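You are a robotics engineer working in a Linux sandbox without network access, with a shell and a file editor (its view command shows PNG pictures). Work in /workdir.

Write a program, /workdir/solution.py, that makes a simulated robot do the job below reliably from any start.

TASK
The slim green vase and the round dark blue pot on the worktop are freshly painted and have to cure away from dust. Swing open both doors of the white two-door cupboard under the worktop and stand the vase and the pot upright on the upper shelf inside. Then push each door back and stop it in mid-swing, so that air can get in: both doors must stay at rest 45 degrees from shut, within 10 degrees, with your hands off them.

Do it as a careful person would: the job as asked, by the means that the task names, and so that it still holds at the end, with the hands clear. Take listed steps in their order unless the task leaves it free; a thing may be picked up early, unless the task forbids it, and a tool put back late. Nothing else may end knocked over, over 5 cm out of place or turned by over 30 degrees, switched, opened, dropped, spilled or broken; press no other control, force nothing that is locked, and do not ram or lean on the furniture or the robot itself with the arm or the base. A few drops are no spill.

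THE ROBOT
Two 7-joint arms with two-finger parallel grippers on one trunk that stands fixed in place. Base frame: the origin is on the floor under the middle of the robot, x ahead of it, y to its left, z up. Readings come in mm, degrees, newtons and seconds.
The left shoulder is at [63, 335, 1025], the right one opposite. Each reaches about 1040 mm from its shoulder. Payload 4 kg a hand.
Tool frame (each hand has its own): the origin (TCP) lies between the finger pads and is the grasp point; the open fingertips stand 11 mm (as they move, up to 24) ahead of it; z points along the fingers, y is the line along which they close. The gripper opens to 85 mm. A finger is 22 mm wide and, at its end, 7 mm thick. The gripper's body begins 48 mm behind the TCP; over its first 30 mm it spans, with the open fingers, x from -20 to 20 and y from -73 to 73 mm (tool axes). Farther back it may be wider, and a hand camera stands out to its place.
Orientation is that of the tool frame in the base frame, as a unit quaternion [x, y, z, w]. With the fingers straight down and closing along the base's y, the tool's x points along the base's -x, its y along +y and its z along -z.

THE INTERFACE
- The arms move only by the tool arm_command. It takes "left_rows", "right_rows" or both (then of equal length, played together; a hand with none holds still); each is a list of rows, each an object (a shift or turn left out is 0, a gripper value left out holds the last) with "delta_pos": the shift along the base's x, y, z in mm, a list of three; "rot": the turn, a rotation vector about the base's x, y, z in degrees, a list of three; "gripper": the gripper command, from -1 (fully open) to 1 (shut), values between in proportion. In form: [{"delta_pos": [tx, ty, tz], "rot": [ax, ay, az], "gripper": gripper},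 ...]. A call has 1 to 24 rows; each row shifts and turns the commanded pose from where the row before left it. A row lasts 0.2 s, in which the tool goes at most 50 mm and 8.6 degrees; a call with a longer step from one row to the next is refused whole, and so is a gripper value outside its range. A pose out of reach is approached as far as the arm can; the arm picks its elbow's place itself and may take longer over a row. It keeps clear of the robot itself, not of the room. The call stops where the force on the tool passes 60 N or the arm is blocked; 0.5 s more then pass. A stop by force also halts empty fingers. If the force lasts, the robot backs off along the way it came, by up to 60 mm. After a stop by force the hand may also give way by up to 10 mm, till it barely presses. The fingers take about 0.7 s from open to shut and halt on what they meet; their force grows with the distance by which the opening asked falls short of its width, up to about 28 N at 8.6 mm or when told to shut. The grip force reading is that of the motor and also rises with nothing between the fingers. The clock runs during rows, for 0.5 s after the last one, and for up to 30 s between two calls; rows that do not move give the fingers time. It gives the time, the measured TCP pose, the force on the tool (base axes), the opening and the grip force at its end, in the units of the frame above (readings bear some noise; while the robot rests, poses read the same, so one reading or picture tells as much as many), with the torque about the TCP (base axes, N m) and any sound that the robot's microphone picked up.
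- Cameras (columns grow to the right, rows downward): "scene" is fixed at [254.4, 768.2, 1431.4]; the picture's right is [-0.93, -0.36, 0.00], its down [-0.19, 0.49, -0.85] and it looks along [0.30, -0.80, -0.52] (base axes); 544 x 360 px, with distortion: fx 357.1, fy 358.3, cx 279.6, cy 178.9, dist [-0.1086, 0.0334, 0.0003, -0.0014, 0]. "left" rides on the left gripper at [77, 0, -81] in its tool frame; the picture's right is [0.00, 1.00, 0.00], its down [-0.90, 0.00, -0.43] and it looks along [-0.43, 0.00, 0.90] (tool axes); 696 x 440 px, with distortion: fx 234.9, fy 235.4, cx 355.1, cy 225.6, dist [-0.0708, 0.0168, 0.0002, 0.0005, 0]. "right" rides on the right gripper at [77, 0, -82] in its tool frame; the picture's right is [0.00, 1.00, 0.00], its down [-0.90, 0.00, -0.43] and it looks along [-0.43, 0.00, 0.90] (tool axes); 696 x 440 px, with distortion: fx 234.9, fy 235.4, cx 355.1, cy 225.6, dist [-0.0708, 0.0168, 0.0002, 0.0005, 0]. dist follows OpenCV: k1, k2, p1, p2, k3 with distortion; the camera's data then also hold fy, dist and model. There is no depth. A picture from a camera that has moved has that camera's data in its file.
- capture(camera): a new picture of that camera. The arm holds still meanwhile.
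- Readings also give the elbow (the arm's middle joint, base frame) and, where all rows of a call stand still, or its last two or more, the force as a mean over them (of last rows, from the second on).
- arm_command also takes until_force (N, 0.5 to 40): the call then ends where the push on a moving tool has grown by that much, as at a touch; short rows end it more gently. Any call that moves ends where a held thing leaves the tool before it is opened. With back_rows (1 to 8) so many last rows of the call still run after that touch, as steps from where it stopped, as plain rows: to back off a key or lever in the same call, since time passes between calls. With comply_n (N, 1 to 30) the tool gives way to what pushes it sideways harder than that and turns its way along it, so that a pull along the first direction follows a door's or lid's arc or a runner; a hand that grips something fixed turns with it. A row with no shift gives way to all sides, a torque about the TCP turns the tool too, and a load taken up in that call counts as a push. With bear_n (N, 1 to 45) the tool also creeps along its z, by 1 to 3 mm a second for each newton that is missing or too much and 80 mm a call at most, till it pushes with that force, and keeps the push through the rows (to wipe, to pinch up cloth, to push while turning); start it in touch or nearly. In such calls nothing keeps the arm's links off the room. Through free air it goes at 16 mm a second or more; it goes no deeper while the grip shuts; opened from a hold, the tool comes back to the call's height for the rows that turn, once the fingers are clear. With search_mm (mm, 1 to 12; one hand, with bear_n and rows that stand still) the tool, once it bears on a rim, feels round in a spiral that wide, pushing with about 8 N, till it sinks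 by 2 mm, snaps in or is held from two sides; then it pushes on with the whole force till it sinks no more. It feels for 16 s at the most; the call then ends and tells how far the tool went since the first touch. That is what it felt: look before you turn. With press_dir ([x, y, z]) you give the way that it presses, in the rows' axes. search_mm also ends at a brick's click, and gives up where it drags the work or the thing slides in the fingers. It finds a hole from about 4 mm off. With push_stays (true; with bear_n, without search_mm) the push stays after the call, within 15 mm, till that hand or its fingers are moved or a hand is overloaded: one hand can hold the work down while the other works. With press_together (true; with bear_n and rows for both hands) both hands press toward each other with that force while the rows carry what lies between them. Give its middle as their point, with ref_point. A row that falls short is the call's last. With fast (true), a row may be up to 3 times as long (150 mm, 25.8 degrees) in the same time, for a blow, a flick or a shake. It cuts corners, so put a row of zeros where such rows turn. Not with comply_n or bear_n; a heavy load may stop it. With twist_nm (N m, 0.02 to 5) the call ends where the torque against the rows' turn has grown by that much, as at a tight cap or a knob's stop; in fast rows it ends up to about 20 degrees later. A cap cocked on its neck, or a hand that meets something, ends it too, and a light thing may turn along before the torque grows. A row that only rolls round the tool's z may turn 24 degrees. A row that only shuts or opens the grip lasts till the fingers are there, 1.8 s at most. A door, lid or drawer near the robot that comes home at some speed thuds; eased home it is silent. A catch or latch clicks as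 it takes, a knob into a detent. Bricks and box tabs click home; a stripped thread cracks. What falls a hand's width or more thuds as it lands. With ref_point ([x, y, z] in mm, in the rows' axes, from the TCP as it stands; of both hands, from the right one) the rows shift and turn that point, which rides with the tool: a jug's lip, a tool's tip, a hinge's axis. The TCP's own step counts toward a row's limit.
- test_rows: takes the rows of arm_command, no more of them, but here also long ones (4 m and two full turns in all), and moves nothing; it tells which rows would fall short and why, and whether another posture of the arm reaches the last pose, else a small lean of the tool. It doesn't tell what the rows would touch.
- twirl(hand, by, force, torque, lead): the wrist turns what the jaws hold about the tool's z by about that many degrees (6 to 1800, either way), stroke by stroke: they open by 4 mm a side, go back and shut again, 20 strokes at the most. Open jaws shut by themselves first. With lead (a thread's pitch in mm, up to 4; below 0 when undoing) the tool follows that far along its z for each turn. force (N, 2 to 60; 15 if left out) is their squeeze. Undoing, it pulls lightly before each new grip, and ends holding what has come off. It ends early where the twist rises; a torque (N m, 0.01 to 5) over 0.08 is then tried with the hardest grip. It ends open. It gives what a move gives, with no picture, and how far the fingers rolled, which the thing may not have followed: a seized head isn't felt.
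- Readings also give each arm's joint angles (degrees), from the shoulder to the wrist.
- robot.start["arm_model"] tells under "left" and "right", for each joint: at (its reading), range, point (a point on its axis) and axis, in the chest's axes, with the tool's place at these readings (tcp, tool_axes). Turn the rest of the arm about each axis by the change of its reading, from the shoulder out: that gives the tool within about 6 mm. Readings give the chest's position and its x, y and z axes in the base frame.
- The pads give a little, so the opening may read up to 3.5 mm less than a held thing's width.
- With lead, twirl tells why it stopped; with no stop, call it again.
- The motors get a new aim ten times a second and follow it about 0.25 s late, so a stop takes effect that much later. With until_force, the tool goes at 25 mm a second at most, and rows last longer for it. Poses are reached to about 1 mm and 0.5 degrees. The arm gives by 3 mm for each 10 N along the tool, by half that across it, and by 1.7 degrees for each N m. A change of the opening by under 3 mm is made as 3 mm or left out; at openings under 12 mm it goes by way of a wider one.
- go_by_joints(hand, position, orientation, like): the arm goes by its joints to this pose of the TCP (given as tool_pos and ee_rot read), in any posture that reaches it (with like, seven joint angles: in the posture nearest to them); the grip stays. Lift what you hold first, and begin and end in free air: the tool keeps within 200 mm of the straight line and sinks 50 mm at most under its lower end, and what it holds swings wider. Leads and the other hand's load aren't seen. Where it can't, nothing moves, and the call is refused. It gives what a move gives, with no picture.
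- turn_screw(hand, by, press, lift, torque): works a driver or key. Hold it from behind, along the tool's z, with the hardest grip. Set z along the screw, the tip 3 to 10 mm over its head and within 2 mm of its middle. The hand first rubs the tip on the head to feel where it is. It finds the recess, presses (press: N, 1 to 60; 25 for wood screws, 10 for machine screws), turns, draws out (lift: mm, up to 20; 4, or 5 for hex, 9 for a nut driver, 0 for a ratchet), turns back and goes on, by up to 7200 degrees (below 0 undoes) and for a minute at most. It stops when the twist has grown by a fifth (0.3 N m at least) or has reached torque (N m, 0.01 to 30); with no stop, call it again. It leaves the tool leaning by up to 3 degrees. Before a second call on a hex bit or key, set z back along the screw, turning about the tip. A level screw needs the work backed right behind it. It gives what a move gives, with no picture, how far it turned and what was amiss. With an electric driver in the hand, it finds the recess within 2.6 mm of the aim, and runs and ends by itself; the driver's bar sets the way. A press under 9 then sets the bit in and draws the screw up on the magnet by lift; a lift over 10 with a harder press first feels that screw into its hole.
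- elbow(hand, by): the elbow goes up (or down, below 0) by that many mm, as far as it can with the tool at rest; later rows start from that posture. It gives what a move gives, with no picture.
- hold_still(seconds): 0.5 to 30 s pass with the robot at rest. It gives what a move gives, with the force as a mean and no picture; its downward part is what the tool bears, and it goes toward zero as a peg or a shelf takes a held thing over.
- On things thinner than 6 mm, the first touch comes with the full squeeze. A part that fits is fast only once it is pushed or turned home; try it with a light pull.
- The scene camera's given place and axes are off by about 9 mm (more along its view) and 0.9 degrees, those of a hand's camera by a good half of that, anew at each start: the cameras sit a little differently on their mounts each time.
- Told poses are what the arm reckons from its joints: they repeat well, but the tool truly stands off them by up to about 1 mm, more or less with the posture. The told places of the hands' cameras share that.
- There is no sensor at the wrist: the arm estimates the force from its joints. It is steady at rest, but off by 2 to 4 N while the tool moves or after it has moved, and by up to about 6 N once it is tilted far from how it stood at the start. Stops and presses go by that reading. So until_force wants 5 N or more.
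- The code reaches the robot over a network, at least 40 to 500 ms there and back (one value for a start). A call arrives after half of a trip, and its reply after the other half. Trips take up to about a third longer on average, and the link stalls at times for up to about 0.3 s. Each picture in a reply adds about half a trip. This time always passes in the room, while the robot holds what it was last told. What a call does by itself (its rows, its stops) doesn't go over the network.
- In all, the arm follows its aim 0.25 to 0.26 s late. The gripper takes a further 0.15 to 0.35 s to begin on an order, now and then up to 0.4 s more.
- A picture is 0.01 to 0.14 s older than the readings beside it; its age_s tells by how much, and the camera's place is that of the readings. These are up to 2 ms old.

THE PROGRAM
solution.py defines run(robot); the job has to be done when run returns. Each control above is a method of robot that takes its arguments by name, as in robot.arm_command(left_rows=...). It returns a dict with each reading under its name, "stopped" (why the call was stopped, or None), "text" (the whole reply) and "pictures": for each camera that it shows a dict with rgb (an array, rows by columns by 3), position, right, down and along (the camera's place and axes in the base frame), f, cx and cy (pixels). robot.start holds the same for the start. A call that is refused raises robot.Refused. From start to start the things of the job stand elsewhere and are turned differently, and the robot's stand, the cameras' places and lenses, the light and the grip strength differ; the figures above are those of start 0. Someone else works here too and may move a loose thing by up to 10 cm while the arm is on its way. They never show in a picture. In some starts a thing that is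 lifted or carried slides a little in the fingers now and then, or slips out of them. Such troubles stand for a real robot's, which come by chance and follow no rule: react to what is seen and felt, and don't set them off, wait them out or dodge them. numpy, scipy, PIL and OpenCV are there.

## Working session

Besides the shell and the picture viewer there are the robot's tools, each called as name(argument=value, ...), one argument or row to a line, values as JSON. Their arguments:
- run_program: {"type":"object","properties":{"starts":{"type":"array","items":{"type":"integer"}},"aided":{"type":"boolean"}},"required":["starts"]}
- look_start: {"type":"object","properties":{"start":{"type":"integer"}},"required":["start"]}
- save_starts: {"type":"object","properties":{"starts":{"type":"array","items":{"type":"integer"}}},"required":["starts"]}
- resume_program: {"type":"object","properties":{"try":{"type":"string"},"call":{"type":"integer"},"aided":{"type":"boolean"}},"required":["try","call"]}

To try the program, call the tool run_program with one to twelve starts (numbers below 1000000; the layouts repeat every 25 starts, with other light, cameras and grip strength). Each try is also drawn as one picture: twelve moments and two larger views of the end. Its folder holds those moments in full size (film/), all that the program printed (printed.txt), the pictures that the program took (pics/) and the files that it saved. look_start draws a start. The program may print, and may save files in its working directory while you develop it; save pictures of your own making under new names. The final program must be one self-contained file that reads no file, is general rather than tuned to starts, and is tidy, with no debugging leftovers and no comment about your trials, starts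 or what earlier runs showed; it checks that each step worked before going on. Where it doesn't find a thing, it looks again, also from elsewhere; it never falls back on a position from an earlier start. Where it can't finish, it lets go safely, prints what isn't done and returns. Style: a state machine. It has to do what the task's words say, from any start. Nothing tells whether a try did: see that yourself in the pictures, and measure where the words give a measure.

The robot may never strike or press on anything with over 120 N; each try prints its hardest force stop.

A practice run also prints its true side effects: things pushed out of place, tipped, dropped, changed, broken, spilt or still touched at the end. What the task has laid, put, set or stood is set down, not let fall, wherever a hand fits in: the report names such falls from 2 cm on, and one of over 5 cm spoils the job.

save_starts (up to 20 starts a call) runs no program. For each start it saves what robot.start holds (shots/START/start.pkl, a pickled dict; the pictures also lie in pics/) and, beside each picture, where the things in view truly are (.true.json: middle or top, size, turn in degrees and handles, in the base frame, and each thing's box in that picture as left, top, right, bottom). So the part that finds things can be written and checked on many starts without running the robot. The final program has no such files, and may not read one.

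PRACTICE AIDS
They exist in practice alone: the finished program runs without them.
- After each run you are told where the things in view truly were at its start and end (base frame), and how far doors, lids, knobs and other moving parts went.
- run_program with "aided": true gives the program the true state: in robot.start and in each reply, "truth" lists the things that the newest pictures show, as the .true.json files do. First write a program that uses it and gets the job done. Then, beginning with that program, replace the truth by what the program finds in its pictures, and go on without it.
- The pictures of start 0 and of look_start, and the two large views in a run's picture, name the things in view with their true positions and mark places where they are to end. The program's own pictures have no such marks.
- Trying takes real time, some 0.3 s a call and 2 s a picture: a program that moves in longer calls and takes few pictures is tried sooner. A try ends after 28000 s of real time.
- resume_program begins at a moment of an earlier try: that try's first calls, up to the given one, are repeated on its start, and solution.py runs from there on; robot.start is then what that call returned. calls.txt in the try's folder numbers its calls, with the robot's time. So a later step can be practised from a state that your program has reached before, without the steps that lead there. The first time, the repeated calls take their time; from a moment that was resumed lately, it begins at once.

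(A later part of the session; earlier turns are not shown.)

View /tmp/m0.png

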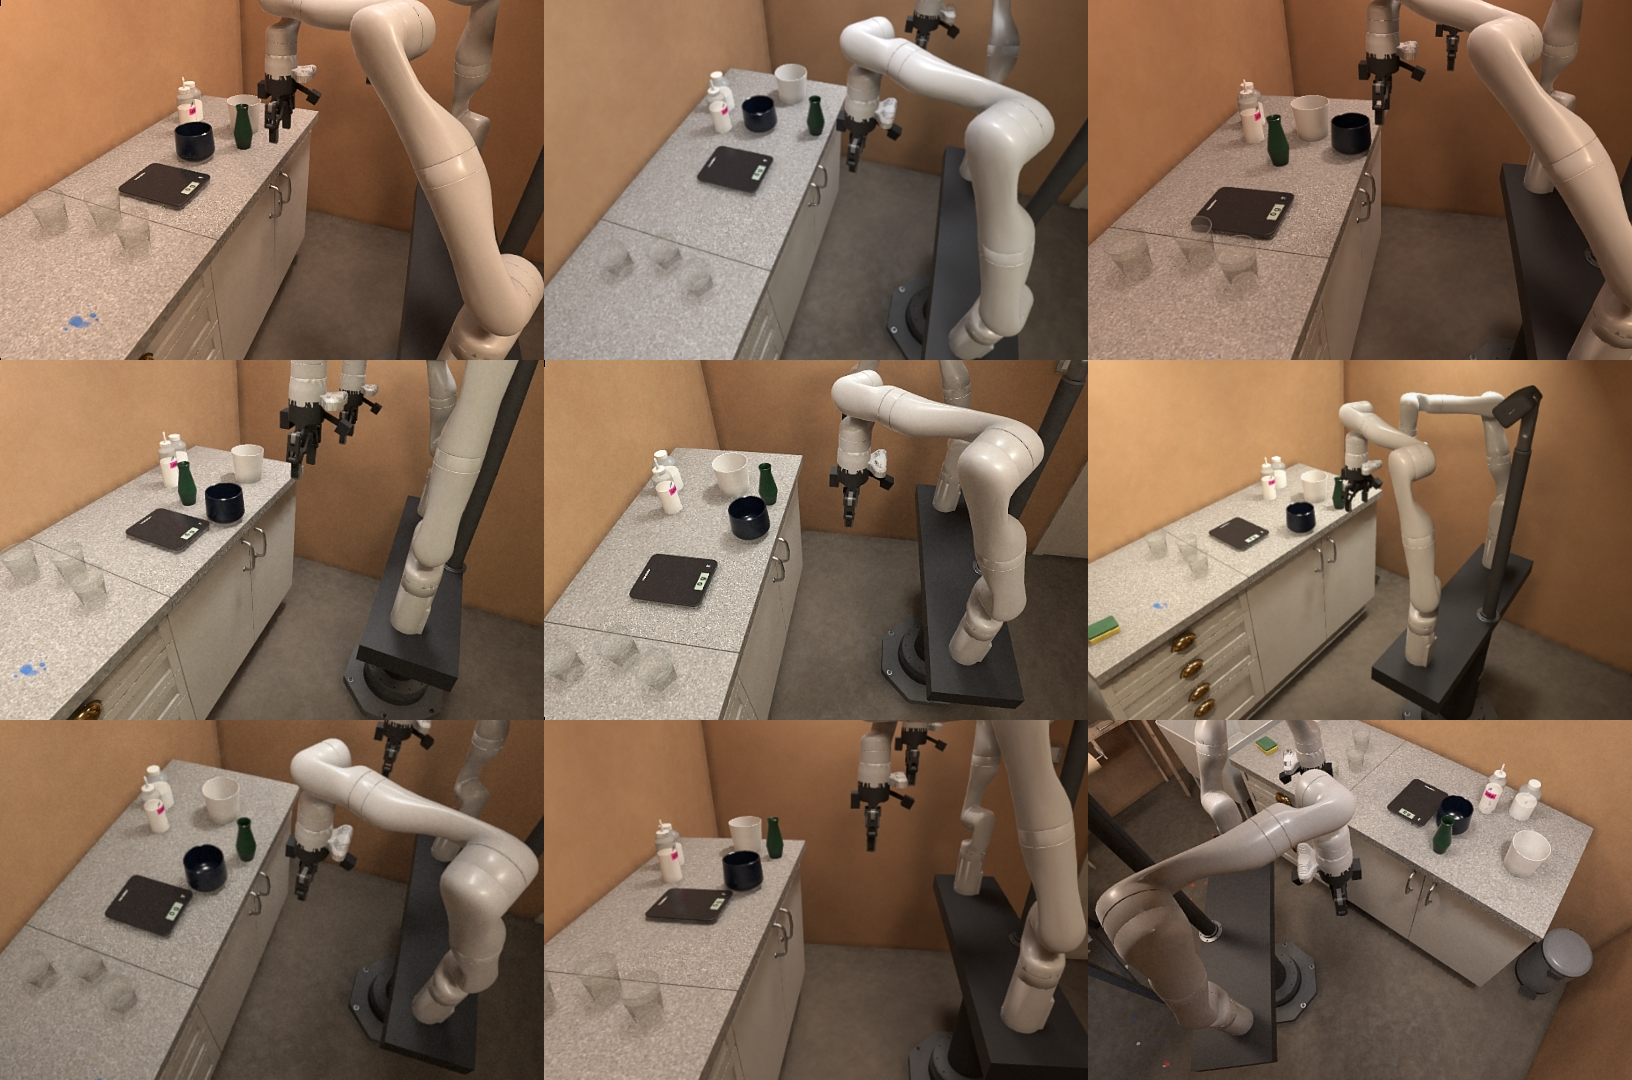

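View /tmp/m1.png

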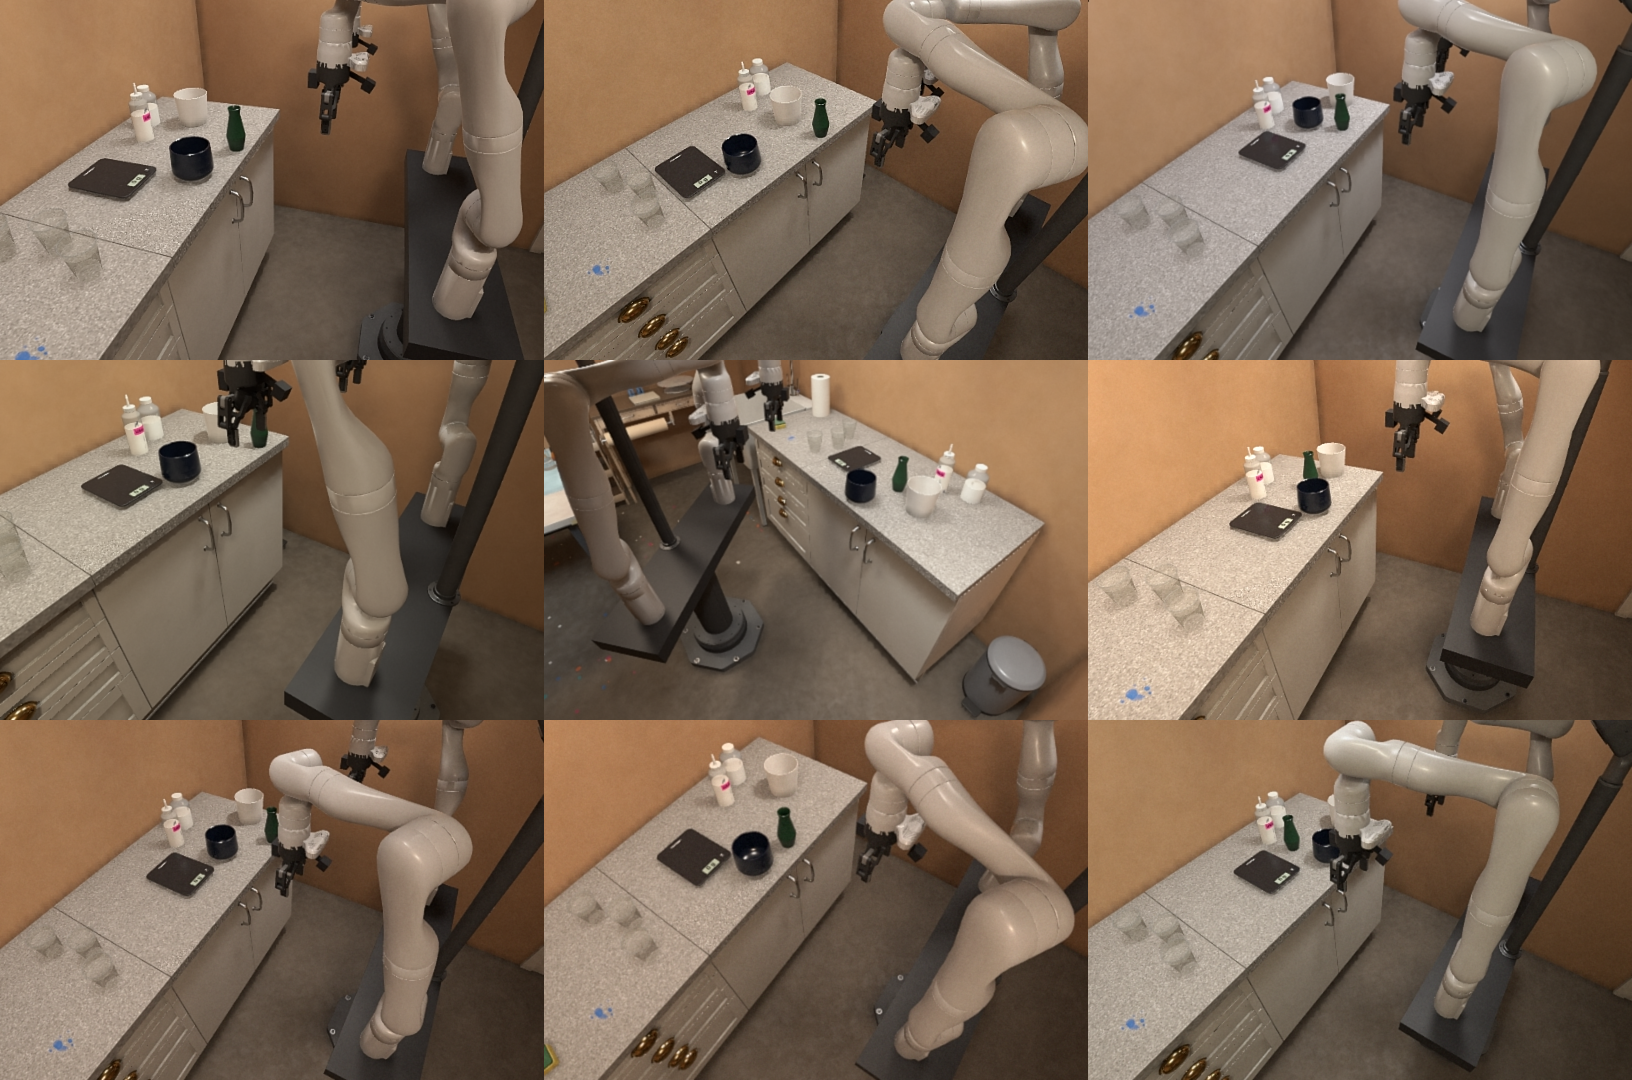

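View /tmp/m2.png

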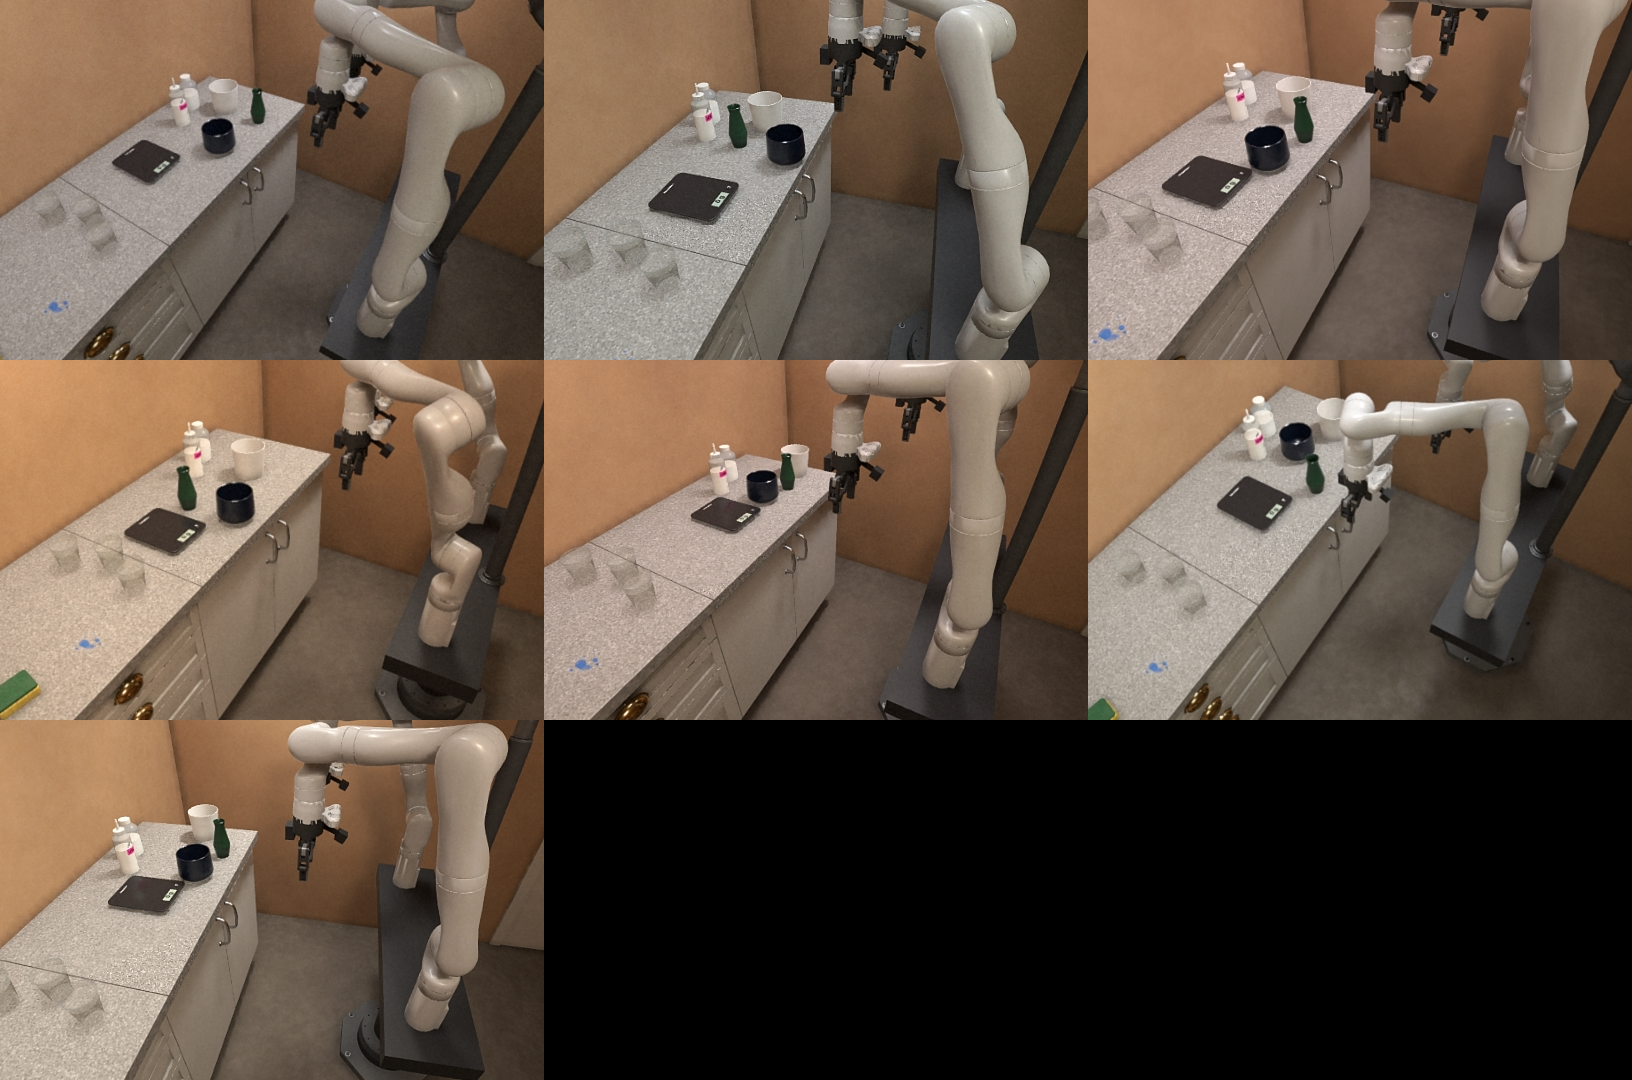

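```bash
mkdir -p /workdir/dev; cd /workdir; cat > dev/kin.py <<'E'
import numpy as np
from scipy.spatial.transform import Rotation as Rot
def unit(v):
    v=np.asarray(v,float); return v/np.linalg.norm(v)
def rotm(a,th):
    K=np.array([[0,-a[2],a[1]],[a[2],0,-a[0]],[-a[1],a[0],0]])
    return np.eye(3)+np.sin(th)*K+(1-np.cos(th))*K@K
class Arm:
    def __init__(s,start,hand):
        m=start['arm_model'][hand]; s.hand=hand
        C=np.array(start['chest axes']).T; c=np.array(start['chest position'])
        s.q0=np.array(m['at']); s.lim=np.array(m['range'])
        s.P=np.array(m['point'])@C.T+c; s.A=np.array([unit(a) for a in m['axis']])@C.T
        s.t=C@np.array(m['tcp'])+c; s.R=Rot.from_matrix(C@np.array(m['tool_axes']).T).as_matrix()
    def fk(s,q):
        R=np.eye(3);t=np.zeros(3);P=[];A=[]
        for i in range(7):
            P.append(R@s.P[i]+t);A.append(R@s.A[i])
            Ri=rotm(s.A[i],np.radians(q[i]-s.q0[i]))
            t=t+R@(s.P[i]-Ri@s.P[i]);R=R@Ri
        return R@s.t+t,R@s.R,np.array(P),np.array(A)
    def ik(s,p,R,q,it=60):
        q=np.array(q,float)
        for k in range(it):
            t,Rt,P,A=s.fk(q)
            e=np.r_[p-t,300*Rot.from_matrix(R@Rt.T).as_rotvec()]
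            if np.linalg.norm(e)<0.3: return q
            J=np.r_[np.cross(A,t-P).T,300*A.T]
            d=np.degrees(J.T@np.linalg.solve(J@J.T+400*np.eye(6),e))
            d*=min(1,20/np.abs(d).max())
            q=np.clip(q+d,s.lim[:,0]+2,s.lim[:,1]-2)
        return None
def ori(yaw,pitch,roll=0):
    "fingers along yaw, pitched down; roll 0: camera on top"
    y,p=np.radians([yaw,pitch])
    z=np.array([np.cos(y)*np.cos(p),np.sin(y)*np.cos(p),-np.sin(p)])
    yy=np.array([np.sin(y),-np.cos(y),0]); x=np.cross(yy,z)
    return np.c_[x,yy,z]@rotm([0,0,1],np.radians(roll))
E
python3 - <<'E'
import sys;sys.path.insert(0,'dev')
from kin import *
import pickle
np.set_printoptions(precision=1,suppress=True,linewidth=200)
S=[pickle.load(open(f'shots/{s}/start.pkl','rb')) for s in range(25)]
for h in ['left','right']:
    a=Arm(S[0],h)
    t,R,P,A=a.fk(np.zeros(7)); print(t,R,P,A,sep='\n')
    for d in S:
        q=d[h+'_joint angles'];t,R,P,A=a.fk(q)
        print(np.array(q),t-d[h+'_tool_pos'],P[3]-d[h+'_elbow'])
E
```

```text
[  59.9  328.5 2069.4]
[[-1.  0.  0.]
 [-0. -1. -0.]
 [ 0. -0.  1.]]
[[  60.   329.9  896.4]
 [  60.   335.2 1024.8]
 [  60.   341.6 1235.2]
 [  59.9  335.3 1445.5]
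 [  59.9  328.9 1654. ]
 [  59.9  328.7 1759.9]
 [  59.9  328.5 1927.4]]
[[ 0.  0. -1.]
 [-0.  1.  0.]
 [-0. -0.  1.]
 [-0.  1.  0.]
 [-0. -0.  1.]
 [-0.  1.  0.]
 [ 0. -0.  1.]]
[ 28.   39.6 -13.2  45.7   8.4  95.4 142.7] [-0.4 -0.1  0.2] [-0.5  0.7 -0.2]
[ 22.1  22.4 -17.2  67.2   6.5  91.2 142. ] [-0.3 -0.3 -0.2] [ 0.  -0.6 -0.4]
[ 36.   47.3  -6.2  25.    4.8 107.8 141.2] [ 0.2  0.  -0.4] [-0.1 -0.1 -0.3]
[  -0.7    0.4   11.9   83.    -0.1   96.6 -167.4] [-0.3 -0.2  0.1] [ 0.  -0.7 -0.5]
[-20.3  23.3 -66.   82.1  21.1  88.  135.5] [ 0.2 -0.6  0.2] [-0.2  0.5 -0.5]
[-24.4  10.5 -51.5  75.8   8.2  97.4 154.6] [ 0.3 -0.1 -0. ] [ 0.1 -0.2  0.4]
[-36.   25.9 -68.2  80.6  23.9  89.2 149.6] [-0.2  0.   0. ] [-0.4 -0.4 -0.3]
[  6.8  21.2 -34.5  74.   11.9  88.3 140.2] [ 0.1  0.1 -0.1] [-0.4 -0.2  0.4]
[-35.6  19.  -73.1  88.1  18.2  86.2 142.3] [ 0.4 -0.3  0.5] [-0.2 -0.6 -0.3]
[-20.3  19.8 -61.6  80.5  17.4  89.7 140.1] [ 0.  -0.   0.1] [-0.2 -0.  -0.4]
[ 23.4   4.7 -10.7  80.1   0.9  95.3 146.1] [ 0.4 -0.5 -0.1] [-0.5 -0.4  0.1]
[ 11.8   5.8 -24.4  80.6   2.4  94.1 144.1] [ 0.6 -0.1 -0. ] [ 0.4 -0.4 -0.2]
[-38.6  15.7 -74.4  75.8  15.5  99.5 147.4] [-0.1  0.2 -0.2] [ 0.1  0.2 -0.3]
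[  0.    6.3 -18.7  74.8   2.1  99.2 161.7] [-0.1  0.1 -0.1] [ 0.1 -0.5  0.1]
[ 20.   -0.7  11.3  79.3   0.1 101.4 171.3] [ 0.  -0.3  0.3] [ 0.1  0.3 -0.5]
[ -1.6  14.2 -32.8  81.1   7.6  86.9 149.2] [-0.1  0.1  0. ] [-0.3  0.1 -0.5]
[ 34.6   4.4   1.9  78.9  -0.1  96.7 147.4] [ 0.1 -0.5  0.1] [-0.3  0.1  0.4]
[  -4.7    2.3    4.9   80.3   -0.1   97.2 -170.4] [ 0.3 -0.1  0.3] [ 0.1 -0.3  0.2]
[ 33.7   7.1  -1.7  77.2   0.2  95.8 144.6] [-0.1  0.2 -0.2] [ 0.2 -0.3  0.2]
[ 36.   27.6  -0.2  44.5   0.1 107.9 143.8] [ 0.4  0.4 -0. ] [-0.2 -0.4 -0.3]
[-19.8   9.8 -44.8  86.2   7.   86.8 155.1] [ 0.1 -0.3  0.3] [-0.4 -0.5  0.2]
[113.2 -25.   71.4  92.   23.7  95.9 139. ] [-0.2 -0.4  0.2] [-0.2 -0.6 -0.3]
[ -5.2  11.4 -31.8  86.1   6.1  84.3 153.2] [-0.4  0.6  0.1] [-0.2 -0.6 -0.2]
[  18.6   12.5   44.    82.    -8.7   88.8 -155.2] [ 0.4 -0.4  0.3] [-0.6  0.2 -0.3]
[  0.1  13.2 -28.9  84.2   6.4  84.2 151. ] [-0.3 -0.1  0.3] [-0.  -0.2  0.1]
[  59.9 -328.7 2069.4]
[[-1. -0. -0.]
 [ 0. -1.  0.]
 [-0.  0.  1.]]
[[  60.  -330.1  896.4]
 [  60.  -335.5 1024.8]
 [  60.  -341.8 1235.2]
 [  59.9 -335.5 1445.5]
 [  59.9 -329.1 1654. ]
 [  59.9 -329.  1759.9]
 [  59.9 -328.7 1927.4]]
[[ 0.  0.  1.]
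 [-0.  1.  0.]
 [ 0.  0. -1.]
 [ 0.  1.  0.]
 [ 0.  0. -1.]
 [ 0.  1.  0.]
 [ 0. -0. -1.]]
[  55.    18.9   97.6   92.4  -18.7   90.1 -137. ] [ 0.  -0.1 -0.2] [-0.   0.  -0.2]
[109.8 -24.6  65.2  81.4  23.4 107.9 140.9] [ 0.1  0.2 -0.1] [ 0.4  0.1 -0.2]
[  56.2   18.9   98.7   92.8  -18.9   90.2 -137.1] [ 0.3 -0.   0.3] [-0.4 -0.  -0.1]
[ 47.9  20.2   2.4  67.5  -0.8  92.3 134.3] [ 0.5 -0.3  0.2] [-0.5 -0.8 -0.2]
[ -6.7  17.6 -43.   82.   11.9  85.  143.9] [-0.1  0.5  0.1] [ 0.4 -0.5  0.2]
[  1.8  17.  -33.6  77.2   9.2  88.6 145.6] [-0.3  0.1 -0.2] [0.5 0.3 0.3]
[ 32.4   7.8  -4.   73.    0.6  99.2 144. ] [-0.1  0.6  0.7] [-0.3 -0.3 -0.3]
[ 32.2   0.7   2.8  78.4   0.  100.9 150.6] [-0.3 -0.3 -0. ] [-0.6 -0.8 -0.5]
[  6.2  16.8 -28.7  74.6   8.   90.6 146.4] [-0.5  0.  -0. ] [-0.4 -0.4  0.5]
[ -1.5  17.9 -39.   76.3  11.2  89.6 143.8] [ 0.3 -0.  -0.1] [ 0.3 -0.1 -0.6]
[  8.   19.7 -30.4  76.    9.8  86.9 142.6] [-0.1  0.4  0.1] [ 0.3 -0.1 -0. ]
[-32.2  15.5 -67.4  77.8  14.4  95.9 147.1] [ 0.2 -0.3 -0.2] [ 0.4  0.1 -0.1]
[ 31.9   3.6  -0.3  77.4   0.1  99.  148. ] [0.2 0.2 0.2] [ 0.1  0.2 -0.3]
[ 40.1  11.9   1.6  67.7  -0.4 100.4 141.4] [ 0.4 -0.3 -0.2] [-0.2 -0.3 -0.6]
[ 14.9  20.5 -23.9  69.9   8.1  91.1 142.8] [0.1 0.8 0.2] [-0.4  0.4 -0.3]
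[132.5 -19.2  91.5  78.6  19.5 100.2 142.6] [ 0.  -0.1 -0.1] [ 0.3 -0.7  0.1]
[  8.1  18.4 -28.5  76.7   8.7  86.9 144.1] [-0.1  0.1  0.3] [-0.4 -0.  -0.1]
[ 39.1  11.7  -0.1  74.    0.   94.3 140.8] [ 0.1  0.2 -0.1] [0.5 0.4 0.1]
[-34.4  22.5 -78.5  83.5  22.   91.7 137.5] [-0.2 -0.2 -0.3] [ 0.2 -0.4 -0.1]
[123.4 -29.9  73.5  91.9  28.8  96.4 131.1] [-0.1 -0.6 -0.2] [-0.1 -0.5 -0.6]
[ 33.7   6.   -0.2  73.3   0.  100.6 146.1] [0.3 0.1 0.1] [ 0.5 -0.1  0.2]
[ 22.5  23.5 -17.2  73.2   6.8  84.2 141. ] [-0.1  0.4  0.3] [-0.5  0.2  0.6]
[ 31.7   3.3   0.3  76.    0.  100.8 148.4] [ 0.1 -0.5 -0.4] [ 0.4  0.  -0.1]
[ 48.8  23.3   0.1  72.4   0.   84.4 131.3] [-0.  -0.7 -0.4] [ 0.7 -0.6  0.2]
[ -0.6  17.3 -36.7  78.9  10.4  87.  144.6] [-0.3  0.4  0.3] [ 0.4  0.1 -0.4]
```

```bash
cd /workdir; cat > dev/lib.py <<'E'
import numpy as np, pickle, json
from scipy.spatial.transform import Rotation as Rot
from kin import *
np.set_printoptions(precision=1,suppress=True,linewidth=200)
class Ctl:
    def __init__(s,robot,start=None):
        s.r=robot; s.last=robot.start; s.n=0
        st=start or robot.start
        s.arm={h:Arm(st,h) for h in('left','right')}
    def pose(s,h): return np.array(s.last[h+'_tool_pos']),Rot.from_quat(s.last[h+'_ee_rot']).as_matrix()
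    def q(s,h): return np.array(s.last[h+'_joint angles'])
    def show(s,h,tag=''):
        r=s.last
        print(tag,'t',r['time'],h,np.array(r[h+'_tool_pos']),'F',np.array(r[h+'_contact_force']),'T',r[h+'_torque'],'w',r[h+'_gripper_width'],r[h+'_gripper_force'],'q',s.q(h),'stop',r['stopped'])
    def rows(s,h,poses,step=40,ang=7,grip=None):
        p,R=s.pose(h);out=[]
        for p1,R1 in poses:
            d=np.array(p1)-p;w=Rot.from_matrix(R1@R.T).as_rotvec(degrees=True)
            n=max(1,int(np.ceil(max(np.linalg.norm(d)/step,np.linalg.norm(w)/ang))))
            out+=[dict(delta_pos=(d/n).tolist(),rot=(w/n).tolist()) for _ in range(n)]
            p,R=np.array(p1),R1
        if grip is not None: out[0]['gripper']=grip
        return out
    def go(s,h,poses,step=40,ang=7,grip=None,**kw):
        rows=s.rows(h,poses,step,ang,grip)
        for i in range(0,len(rows),24):
            s.last=s.r.arm_command(**{h+'_rows':rows[i:i+24]},**kw)
            if s.last['stopped']: break
        s.show(h,'go'); return s.last
    def grip(s,h,g):
        s.last=s.r.arm_command(**{h+'_rows':[dict(gripper=g)]}); s.show(h,'grip')
    def joints(s,h,p,R,like=None):
        kw={} if like is None else dict(like=[float(v) for v in like])
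        s.last=s.r.go_by_joints(hand=h,position=[float(v) for v in p],orientation=Rot.from_matrix(R).as_quat().tolist(),**kw); s.show(h,'joints')
    def cap(s,c,name=None):
        r=s.r.capture(camera=c); p=r['pictures'][c]
        if name: pickle.dump(dict(r),open(name+'.pkl','wb'))
        return p
E
cat > solution.py <<'E'
import sys,os,time
sys.path.insert(0,'/workdir/dev')
from lib import *
def run(robot):
    print(os.getcwd(), [a for a in dir(robot) if a[0]!='_'])
    c=Ctl(robot)
    a=c.arm['left']
    p,R=np.array([420,150,1000.]),ori(0,45)
    q=a.ik(p,R,[0,0,0,100,0,50,0]);print(q)
    c.joints('left',p,R,q); print(c.last['text'],c.last.keys())
    c.cap('left','a0');c.cap('scene')
    a=c.arm['right']
    p,R=np.array([380,-200,1080.]),ori(80,40)
    q=a.ik(p,R,[0,0,0,100,0,50,0]);print(q)
    try:
        c.joints('right',p,R,q)
    except robot.Refused as e: print(e)
    c.cap('right','a1')
    c.go('left',[([520,76,760],ori(0,25))]); print(c.last['text'],c.last.keys(),c.last['pictures'].keys())
    c.cap('left','a2');c.cap('right','a3')
    c.go('left',[([600,150,720],ori(-35,20))])
    c.cap('left','a4');c.cap('right','a5')
    r=robot.capture(camera='scene');print(r['text'],r.keys())
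E
```

```text
(no output)
```

run_program(
  starts=[4],
  aided=true,
)

```text
start 4: the program ran to its end; ended at 27 s after 12 calls; force stops 0; side effects: none; picture: runs/004_start4/film.png
truly, at the start (base frame, mm): left paint cupboard door middle [707.0, 253.0, 490.0], turned to 0.0 degrees (shut 0.0, open 108.0); right paint cupboard door middle [707.0, -195.0, 490.0], turned to 0.0 degrees (shut 0.0, open 108.0); poured vase middle [733.0, -105.0, 945.0], turned -30.0 degrees; marbled pot middle [755.0, 52.0, 920.0], turned -104.0 degrees
truly, at the end (base frame, mm): left paint cupboard door middle [707.0, 253.0, 490.0], turned to 0.0 degrees (shut 0.0, open 108.0); right paint cupboard door middle [707.0, -195.0, 490.0], turned to 0.0 degrees (shut 0.0, open 108.0); poured vase middle [733.0, -105.0, 945.0], turned -30.0 degrees; marbled pot middle [755.0, 52.0, 920.0], turned -104.0 degrees; kitchen scale tare button middle [834.0, 236.0, 889.0], slid to -0.0 (shut 0.0, open 2.0); kitchen scale middle [920.0, 291.0, 879.0], turned -90.0 degrees
truly, parts that move: left paint cupboard door turns from 0 (shut) to 108 (open) degrees: 0 at the start, 0 to 0 on the way, 0 at the end; right paint cupboard door turns from 0 (shut) to 108 (open) degrees: 0 at the start, 0 to 0 on the way, 0 at the end; kitchen scale tare button slides from 0 (shut) to 2 (open) mm: -0 at the start, -0 to -0 on the way, -0 at the end
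: [0.3, 2.4, -0.4]
right_torque: [-0.26, 0.24, 0.02]
right_gripper_width: 85.1
right_gripper_force: 0.0
right_joint angles: [-6.7, 17.6, -43.0, 82.0, 11.9, 85.0, 143.9]
right_elbow: [181.0, -351.0, 1427.0]
chest position: [-0.1, 0.0, 1024.9]
chest axes: [[1.0, 0.0, 0.0], [0.0, 1.0, 0.0], [0.0, 0.0, 1.0]] dict_keys(['stopped', 'text', 'time', 'left_tool_pos', 'left_ee_rot', 'left_contact_force', 'left_torque', 'left_gripper_width', 'left_gripper_force', 'left_joint angles', 'left_elbow', 'right_tool_pos', 'right_ee_rot', 'right_contact_force', 'right_torque', 'right_gripper_width', 'right_gripper_force', 'right_joint angles', 'right_elbow', 'chest position', 'chest axes', 'truth', 'pictures'])
[  4.    3.8  26.3 118.4 -51.4  79.1 122.6]
joints t 18.5 right [ 380.1 -200.1 1080. ] F [ 0.1  2.4 -2.1] T [0.48, 0.17, -0.01] w 85.1 0.0 q [ -0.7   3.7  21.1 118.3 -51.1  78.6 122.2] stop None
go t 22.1 left [520.9  76.8 759.7] F [ 1.1 -1.1 -1.4] T [0.48, -0.36, 0.11] w 85.1 0.0 q [  32.3   72.5  -28.3  126.6  133.1   95.9 -172.7] stop None
time: 22.1
left_tool_pos: [520.9, 76.8, 759.7]
left_ee_rot: [0.842, 0.002, 0.54, 0.0]
left_contact_force: [1.1, -1.1, -1.4]
left_torque: [0.48, -0.36, 0.11]
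left_gripper_width: 85.1
left_gripper_force: 0.0
left_joint angles: [32.3, 72.5, -28.3, 126.6, 133.1, 95.9, -172.7]
left_elbow: [402.2, 121.2, 1154.1]
right_tool_pos: [380.1, -199.9, 1079.9]
right_ee_rot: [0.694, 0.584, 0.323, -0.27]
right_contact_force: [0.4, 1.0, -1.1]
right_torque: [0.43, 0.24, 0.1]
right_gripper_width: 85.1
right_gripper_force: 0.2
right_joint angles: [-0.7, 3.7, 21.1, 118.3, -51.1, 78.6, 122.2]
right_elbow: [89.0, -336.0, 1445.2]
left joints allow a turn about the tool's z of: [360.0, -20.0]
chest position: [-0.1, 0.0, 1024.9]
chest axes: [[1.0, 0.0, 0.0], [0.0, 1.0, 0.0], [0.0, 0.0, 1.0]] dict_keys(['stopped', 'text', 'time', 'left_tool_pos', 'left_ee_rot', 'left_contact_force', 'left_torque', 'left_gripper_width', 'left_gripper_force', 'left_joint angles', 'left_elbow', 'right_tool_pos', 'right_ee_rot', 'right_contact_force', 'right_torque', 'right_gripper_width', 'right_gripper_force', 'right_joint angles', 'right_elbow', "left joints allow a turn about the tool's z of", 'chest position', 'chest axes', 'truth', 'pictures']) dict_keys([])
go t 25.5 left [566.2 117.2 737.7] F [ 0.6 -1.3 -0.9] T [0.36, -0.09, 0.03] w 85.1 0.2 q [  19.9   75.4   -7.   132.   175.5   95.4 -174.9] stop None
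taken dict_keys(['stopped', 'text', 'taken', 'truth', 'pictures'])
```

```bash
cd /workdir/runs/004_start4; ls -R . | head -70; cat calls.txt; head -c 900 printed.txt
```

```text
.:
a0.pkl
a1.pkl
a2.pkl
a3.pkl
a4.pkl
a5.pkl
calls.txt
film
film.png
pics
printed.txt
solution.py

./film:
00_0s.png
01_0s.png
02_13s.png
03_13s.png
04_14s.png
05_14s.png
06_22s.png
07_22s.png
08_27s.png
09_27s.png
10_27s.png
11_27s.png

./pics:
000_left.json
000_left.png
000_right.json
000_right.png
000_scene.json
000_scene.png
003_left.json
003_left.png
004_scene.json
004_scene.png
006_right.json
006_right.png
009_left.json
009_left.png
010_right.json
010_right.png
012_left.json
012_left.png
013_right.json
013_right.png
014_scene.json
014_scene.png
1 13.4 s go_by_joints
2 13.7 s capture
3 14.2 s capture
4 18.5 s go_by_joints
5 18.8 s capture
6 22.1 s arm_command
7 22.4 s capture
8 22.9 s capture
9 25.5 s arm_command
10 25.7 s capture
11 26.1 s capture
12 26.6 s capture
/workdir/runs/004_start4 ['Refused', 'start']
[  -7.1    6.   -61.8  133.2   76.2   41.1 -113.3]
joints t 13.4 left [ 420.   149.7 1000.2] F [ 0.5 -1.   0.1] T [0.45, -0.16, 0.01] w 85.1 0.1 q [  -4.2    5.   -58.   133.2   75.2   39.6 -111.9] stop None
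time: 13.4
left_tool_pos: [420.0, 149.7, 1000.2]
left_ee_rot: [0.925, -0.003, 0.381, 0.001]
left_contact_force: [0.5, -1.0, 0.1]
left_torque: [0.45, -0.16, 0.01]
left_gripper_width: 85.1
left_gripper_force: 0.1
left_joint angles: [-4.2, 5.0, -58.0, 133.2, 75.2, 39.6, -111.9]
left_elbow: [91.1, 341.1, 1444.0]
right_tool_pos: [431.2, -162.2, 1091.8]
right_ee_rot: [0.002, 1.0, 0.0, 0.0]
right_contact_force: [0.3, 2.4, -0.4]
right_torque: [-0.26, 0.24, 0.02]
right_gripper_width: 85.1
right_gripper_force: 0.0
right_joint angles: [-6.7, 17.6, -43.0, 82.0, 11.9, 85.0, 143.9]
right_elbow: [181.0, -351.0, 1427.0]
chest position: [-0.1, 0.0, 1024.9
```

View /workdir/runs/004_start4/film.png

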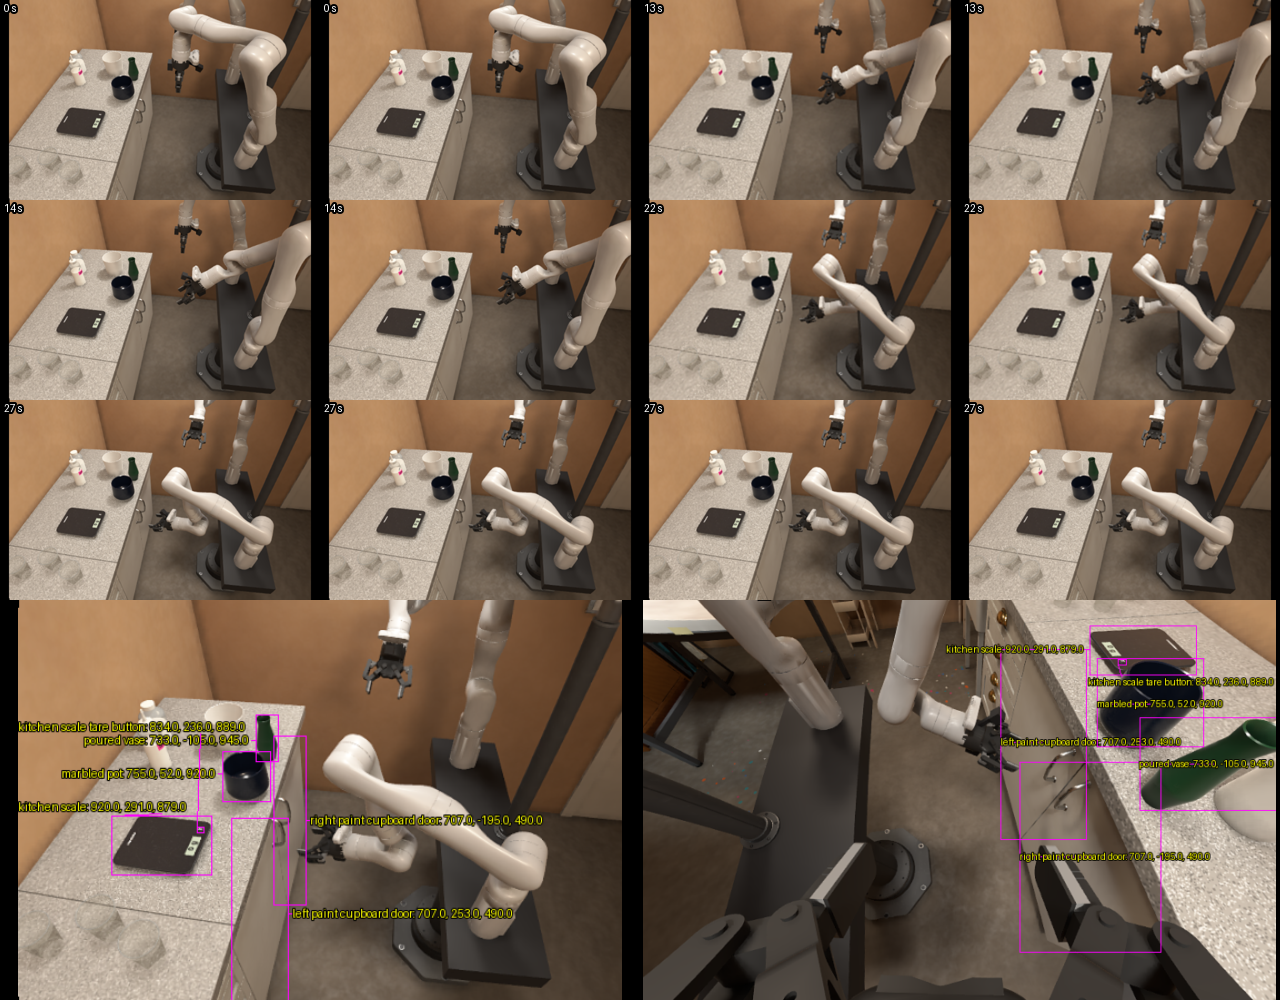

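```bash
cd /workdir; cat > dev/mont.py <<'E'
import sys
from PIL import Image
out=sys.argv[1];cols=int(sys.argv[2]);sc=float(sys.argv[3]);ims=[Image.open(f) for f in sys.argv[4:]]
ims=[i.resize((int(i.width*sc),int(i.height*sc)),Image.LANCZOS) for i in ims]
w=max(i.width for i in ims);h=max(i.height for i in ims)
M=Image.new('RGB',(w*cols,h*((len(ims)+cols-1)//cols)))
for k,i in enumerate(ims): M.paste(i,((k%cols)*w,(k//cols)*h))
M.save(out)
E
cd runs/004_start4/pics; python3 /workdir/dev/mont.py /tmp/m.png 2 1 003_left.png 006_right.png 009_left.png 012_left.png
```

```text
(no output)
```

View /tmp/m.png

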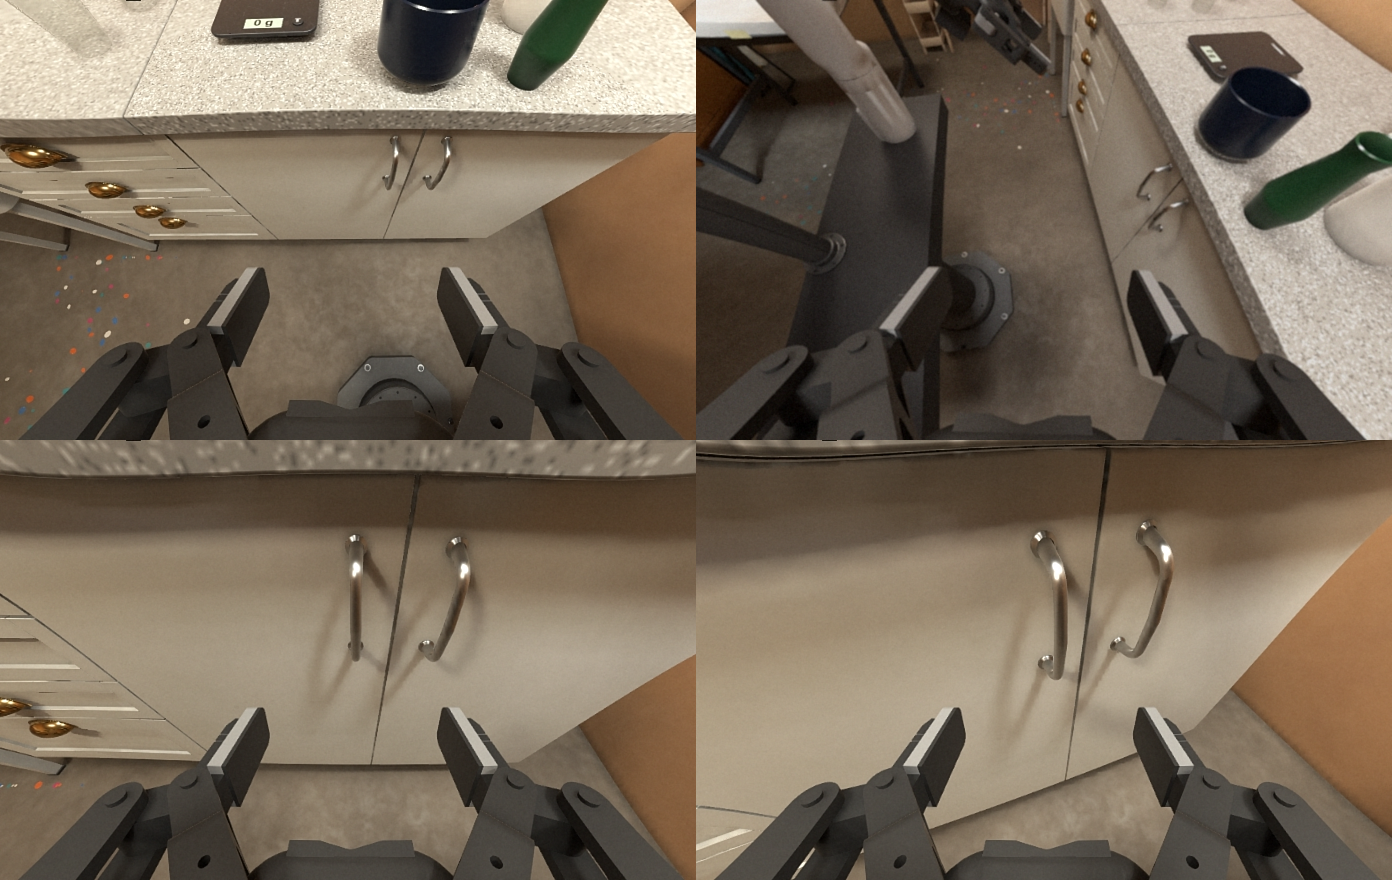

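```bash
cd /workdir; cat > dev/cam.py <<'E'
import numpy as np, json, cv2, pickle
from PIL import Image
np.set_printoptions(precision=1,suppress=True,linewidth=200)
def load(f):
    p=json.load(open(f+'.json')); p['rgb']=np.array(Image.open(f+'.png').convert('RGB')); return p
def K(p): return np.array([[p['f'],0,p['cx']],[0,p['fy'],p['cy']],[0,0,1.]])
def RR(p): return np.array([p['right'],p['down'],p['along']])
def ray(p,uv):
    uv=np.array(uv,float).reshape(-1,1,2)
    n=cv2.undistortPointsIter(uv,K(p),np.array(p['dist'],float),None,None,(3,50,1e-9)).reshape(-1,2)
    d=np.c_[n,np.ones(len(n))]@RR(p); return d/np.linalg.norm(d,axis=1)[:,None]
def onplane(p,uv,ax,val):
    d=ray(p,uv);o=np.array(p['position']); return o+d*((val-o[ax])/d[:,ax])[:,None]
def proj(p,X):
    c=(np.array(X,float).reshape(-1,3)-p['position'])@RR(p).T
    return cv2.projectPoints(c,np.zeros(3),np.zeros(3),K(p),np.array(p['dist'],float))[0].reshape(-1,2)
def tri(obs):
    A=np.zeros((3,3));b=np.zeros(3)
    for p,uv in obs:
        d=ray(p,uv)[0];M=np.eye(3)-np.outer(d,d);A+=M;b+=M@np.array(p['position'])
    return np.linalg.solve(A,b)
E
python3 - <<'E'
import sys;sys.path.insert(0,'dev')
from cam import *
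D='runs/004_start4/pics/'
a,b,c,d=[load(D+n) for n in('003_left','006_right','009_left','012_left')]
print('plate top',onplane(b,[(247,95),(166,96),(234,200),(92,335)],2,740))
print('plate bottom',onplane(b,[(250,115),(247,230)],0,170))
print('mast',onplane(b,[(127,252)],2,740))
s=load('shots/4/pics/000_scene');print('plate',onplane(s,[(387,337),(479,341),(375,127)],2,740))
s=load('shots/5/pics/000_scene');print('plate',onplane(s,[(284,304),(339,328),(444,203)],2,740))
print('column foot',onplane(a,[(370,356),(415,356),(447,385),(338,390)],2,10))
print('handle L top',tri([(c,(354,100)),(d,(346,100)),(a,(395,140))]),onplane(c,[(354,100),(355,207),(457,103),(425,208)],0,698))
print(onplane(d,[(346,100),(351,222),(451,87),(422,203)],0,698))
print('seam',onplane(c,[(417,40),(372,323)],0,698),onplane(a,[(425,131),(385,238),(167,137),(277,238),(490,236)],0,698))
print('worktop edge',onplane(a,[(300,110),(500,110),(125,120)],2,870), tri([(a,(125,120)),(load('shots/4/pics/000_scene'),(216,287))]))
print('edge bottom',onplane(a,[(300,130)],0,678),onplane(c,[(400,32)],0,678))
print('handle R',onplane(c,[(457,103),(462,118),(463,132),(460,155),(450,185),(438,210),(433,215),(425,208)],1,-17))
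print('handle R',onplane(d,[(451,87),(462,105),(469,125),(466,150),(455,180),(443,207),(435,212),(422,203)],1,-17))
print('wall',onplane(a,[(543,210),(570,340)],2,0))
E
```

```text
plate top [[ 173.3  457.1  740. ]
 [ -75.9  509.5  740. ]
 [ 155.6   97.3  740. ]
 [-103.6 -146.3  740. ]]
plate bottom [[170.  414.  704.7]
 [170.   37.3 700.5]]
mast [[-72.2  10.8 740. ]]
plate [[ 153.   486.5  740. ]
 [ -97.3  472.1  740. ]
 [ 145.7 -414.4  740. ]]
plate [[ 185.2  460.9  740. ]
 [ -13.2  441.8  740. ]
 [ -72.2 -414.8  740. ]]
column foot [[ 220.1   87.7   10. ]
 [ 217.2 -103.9   10. ]
 [ 103.5 -229.8   10. ]
 [  92.2  221.9   10. ]]
handle L top [693.3  78.7 779.5] [[698.   78.4 778.7]
 [698.   76.8 642.5]
 [698.  -15.  777.9]
 [698.  -16.5 641.5]]
[[698.   77.7 777.1]
 [698.   75.3 645.1]
 [698.  -14.6 778. ]
 [698.  -17.2 646.3]]
seam [[698.   30.5 824.3]
 [698.   24.9 161.9]] [[ 698.    29.7  796.7]
 [ 698.    21.1  154.3]
 [ 698.   480.5  792.6]
 [ 698.   480.   161.6]
 [ 698.  -427.5  172.6]]
worktop edge [[669.9 223.1 870. ]
 [672.4 -53.1 870. ]
 [662.9 473.  870. ]] [625.3 457.4 878.9]
edge bottom [[678.  234.  822.4]] [[678.   47.2 832.3]]
handle R [[702.7 -17.  776.1]
 [682.3 -17.  771.4]
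 [671.3 -17.  764. ]
 [661.4 -17.  747.2]
 [658.4 -17.  714.9]
 [662.8 -17.  674.5]
 [670.  -17.  658.3]
 [699.2 -17.  640.3]]
handle R [[700.8 -17.  777. ]
 [681.9 -17.  768.8]
 [667.5 -17.  758.1]
 [661.3 -17.  738.8]
 [661.2 -17.  707.3]
 [663.6 -17.  670.2]
 [672.2 -17.  654.8]
 [697.7 -17.  646.7]]
wall [[ 891.7 -859.9    0. ]
 [ 256.6 -820.5    0. ]]
```

```bash
cd /workdir; python3 - <<'E'
from PIL import Image
a=Image.open('runs/004_start4/pics/010_right.png').crop((230,0,470,200)).resize((720,600),Image.LANCZOS)
b=Image.open('shots/7/pics/000_scene.png').crop((280,0,420,140)).resize((600,600),Image.LANCZOS)
M=Image.new('RGB',(1320,600));M.paste(a,(0,0));M.paste(b,(720,0));M.save('/tmp/m.png')
E
```

```text
(no output)
```

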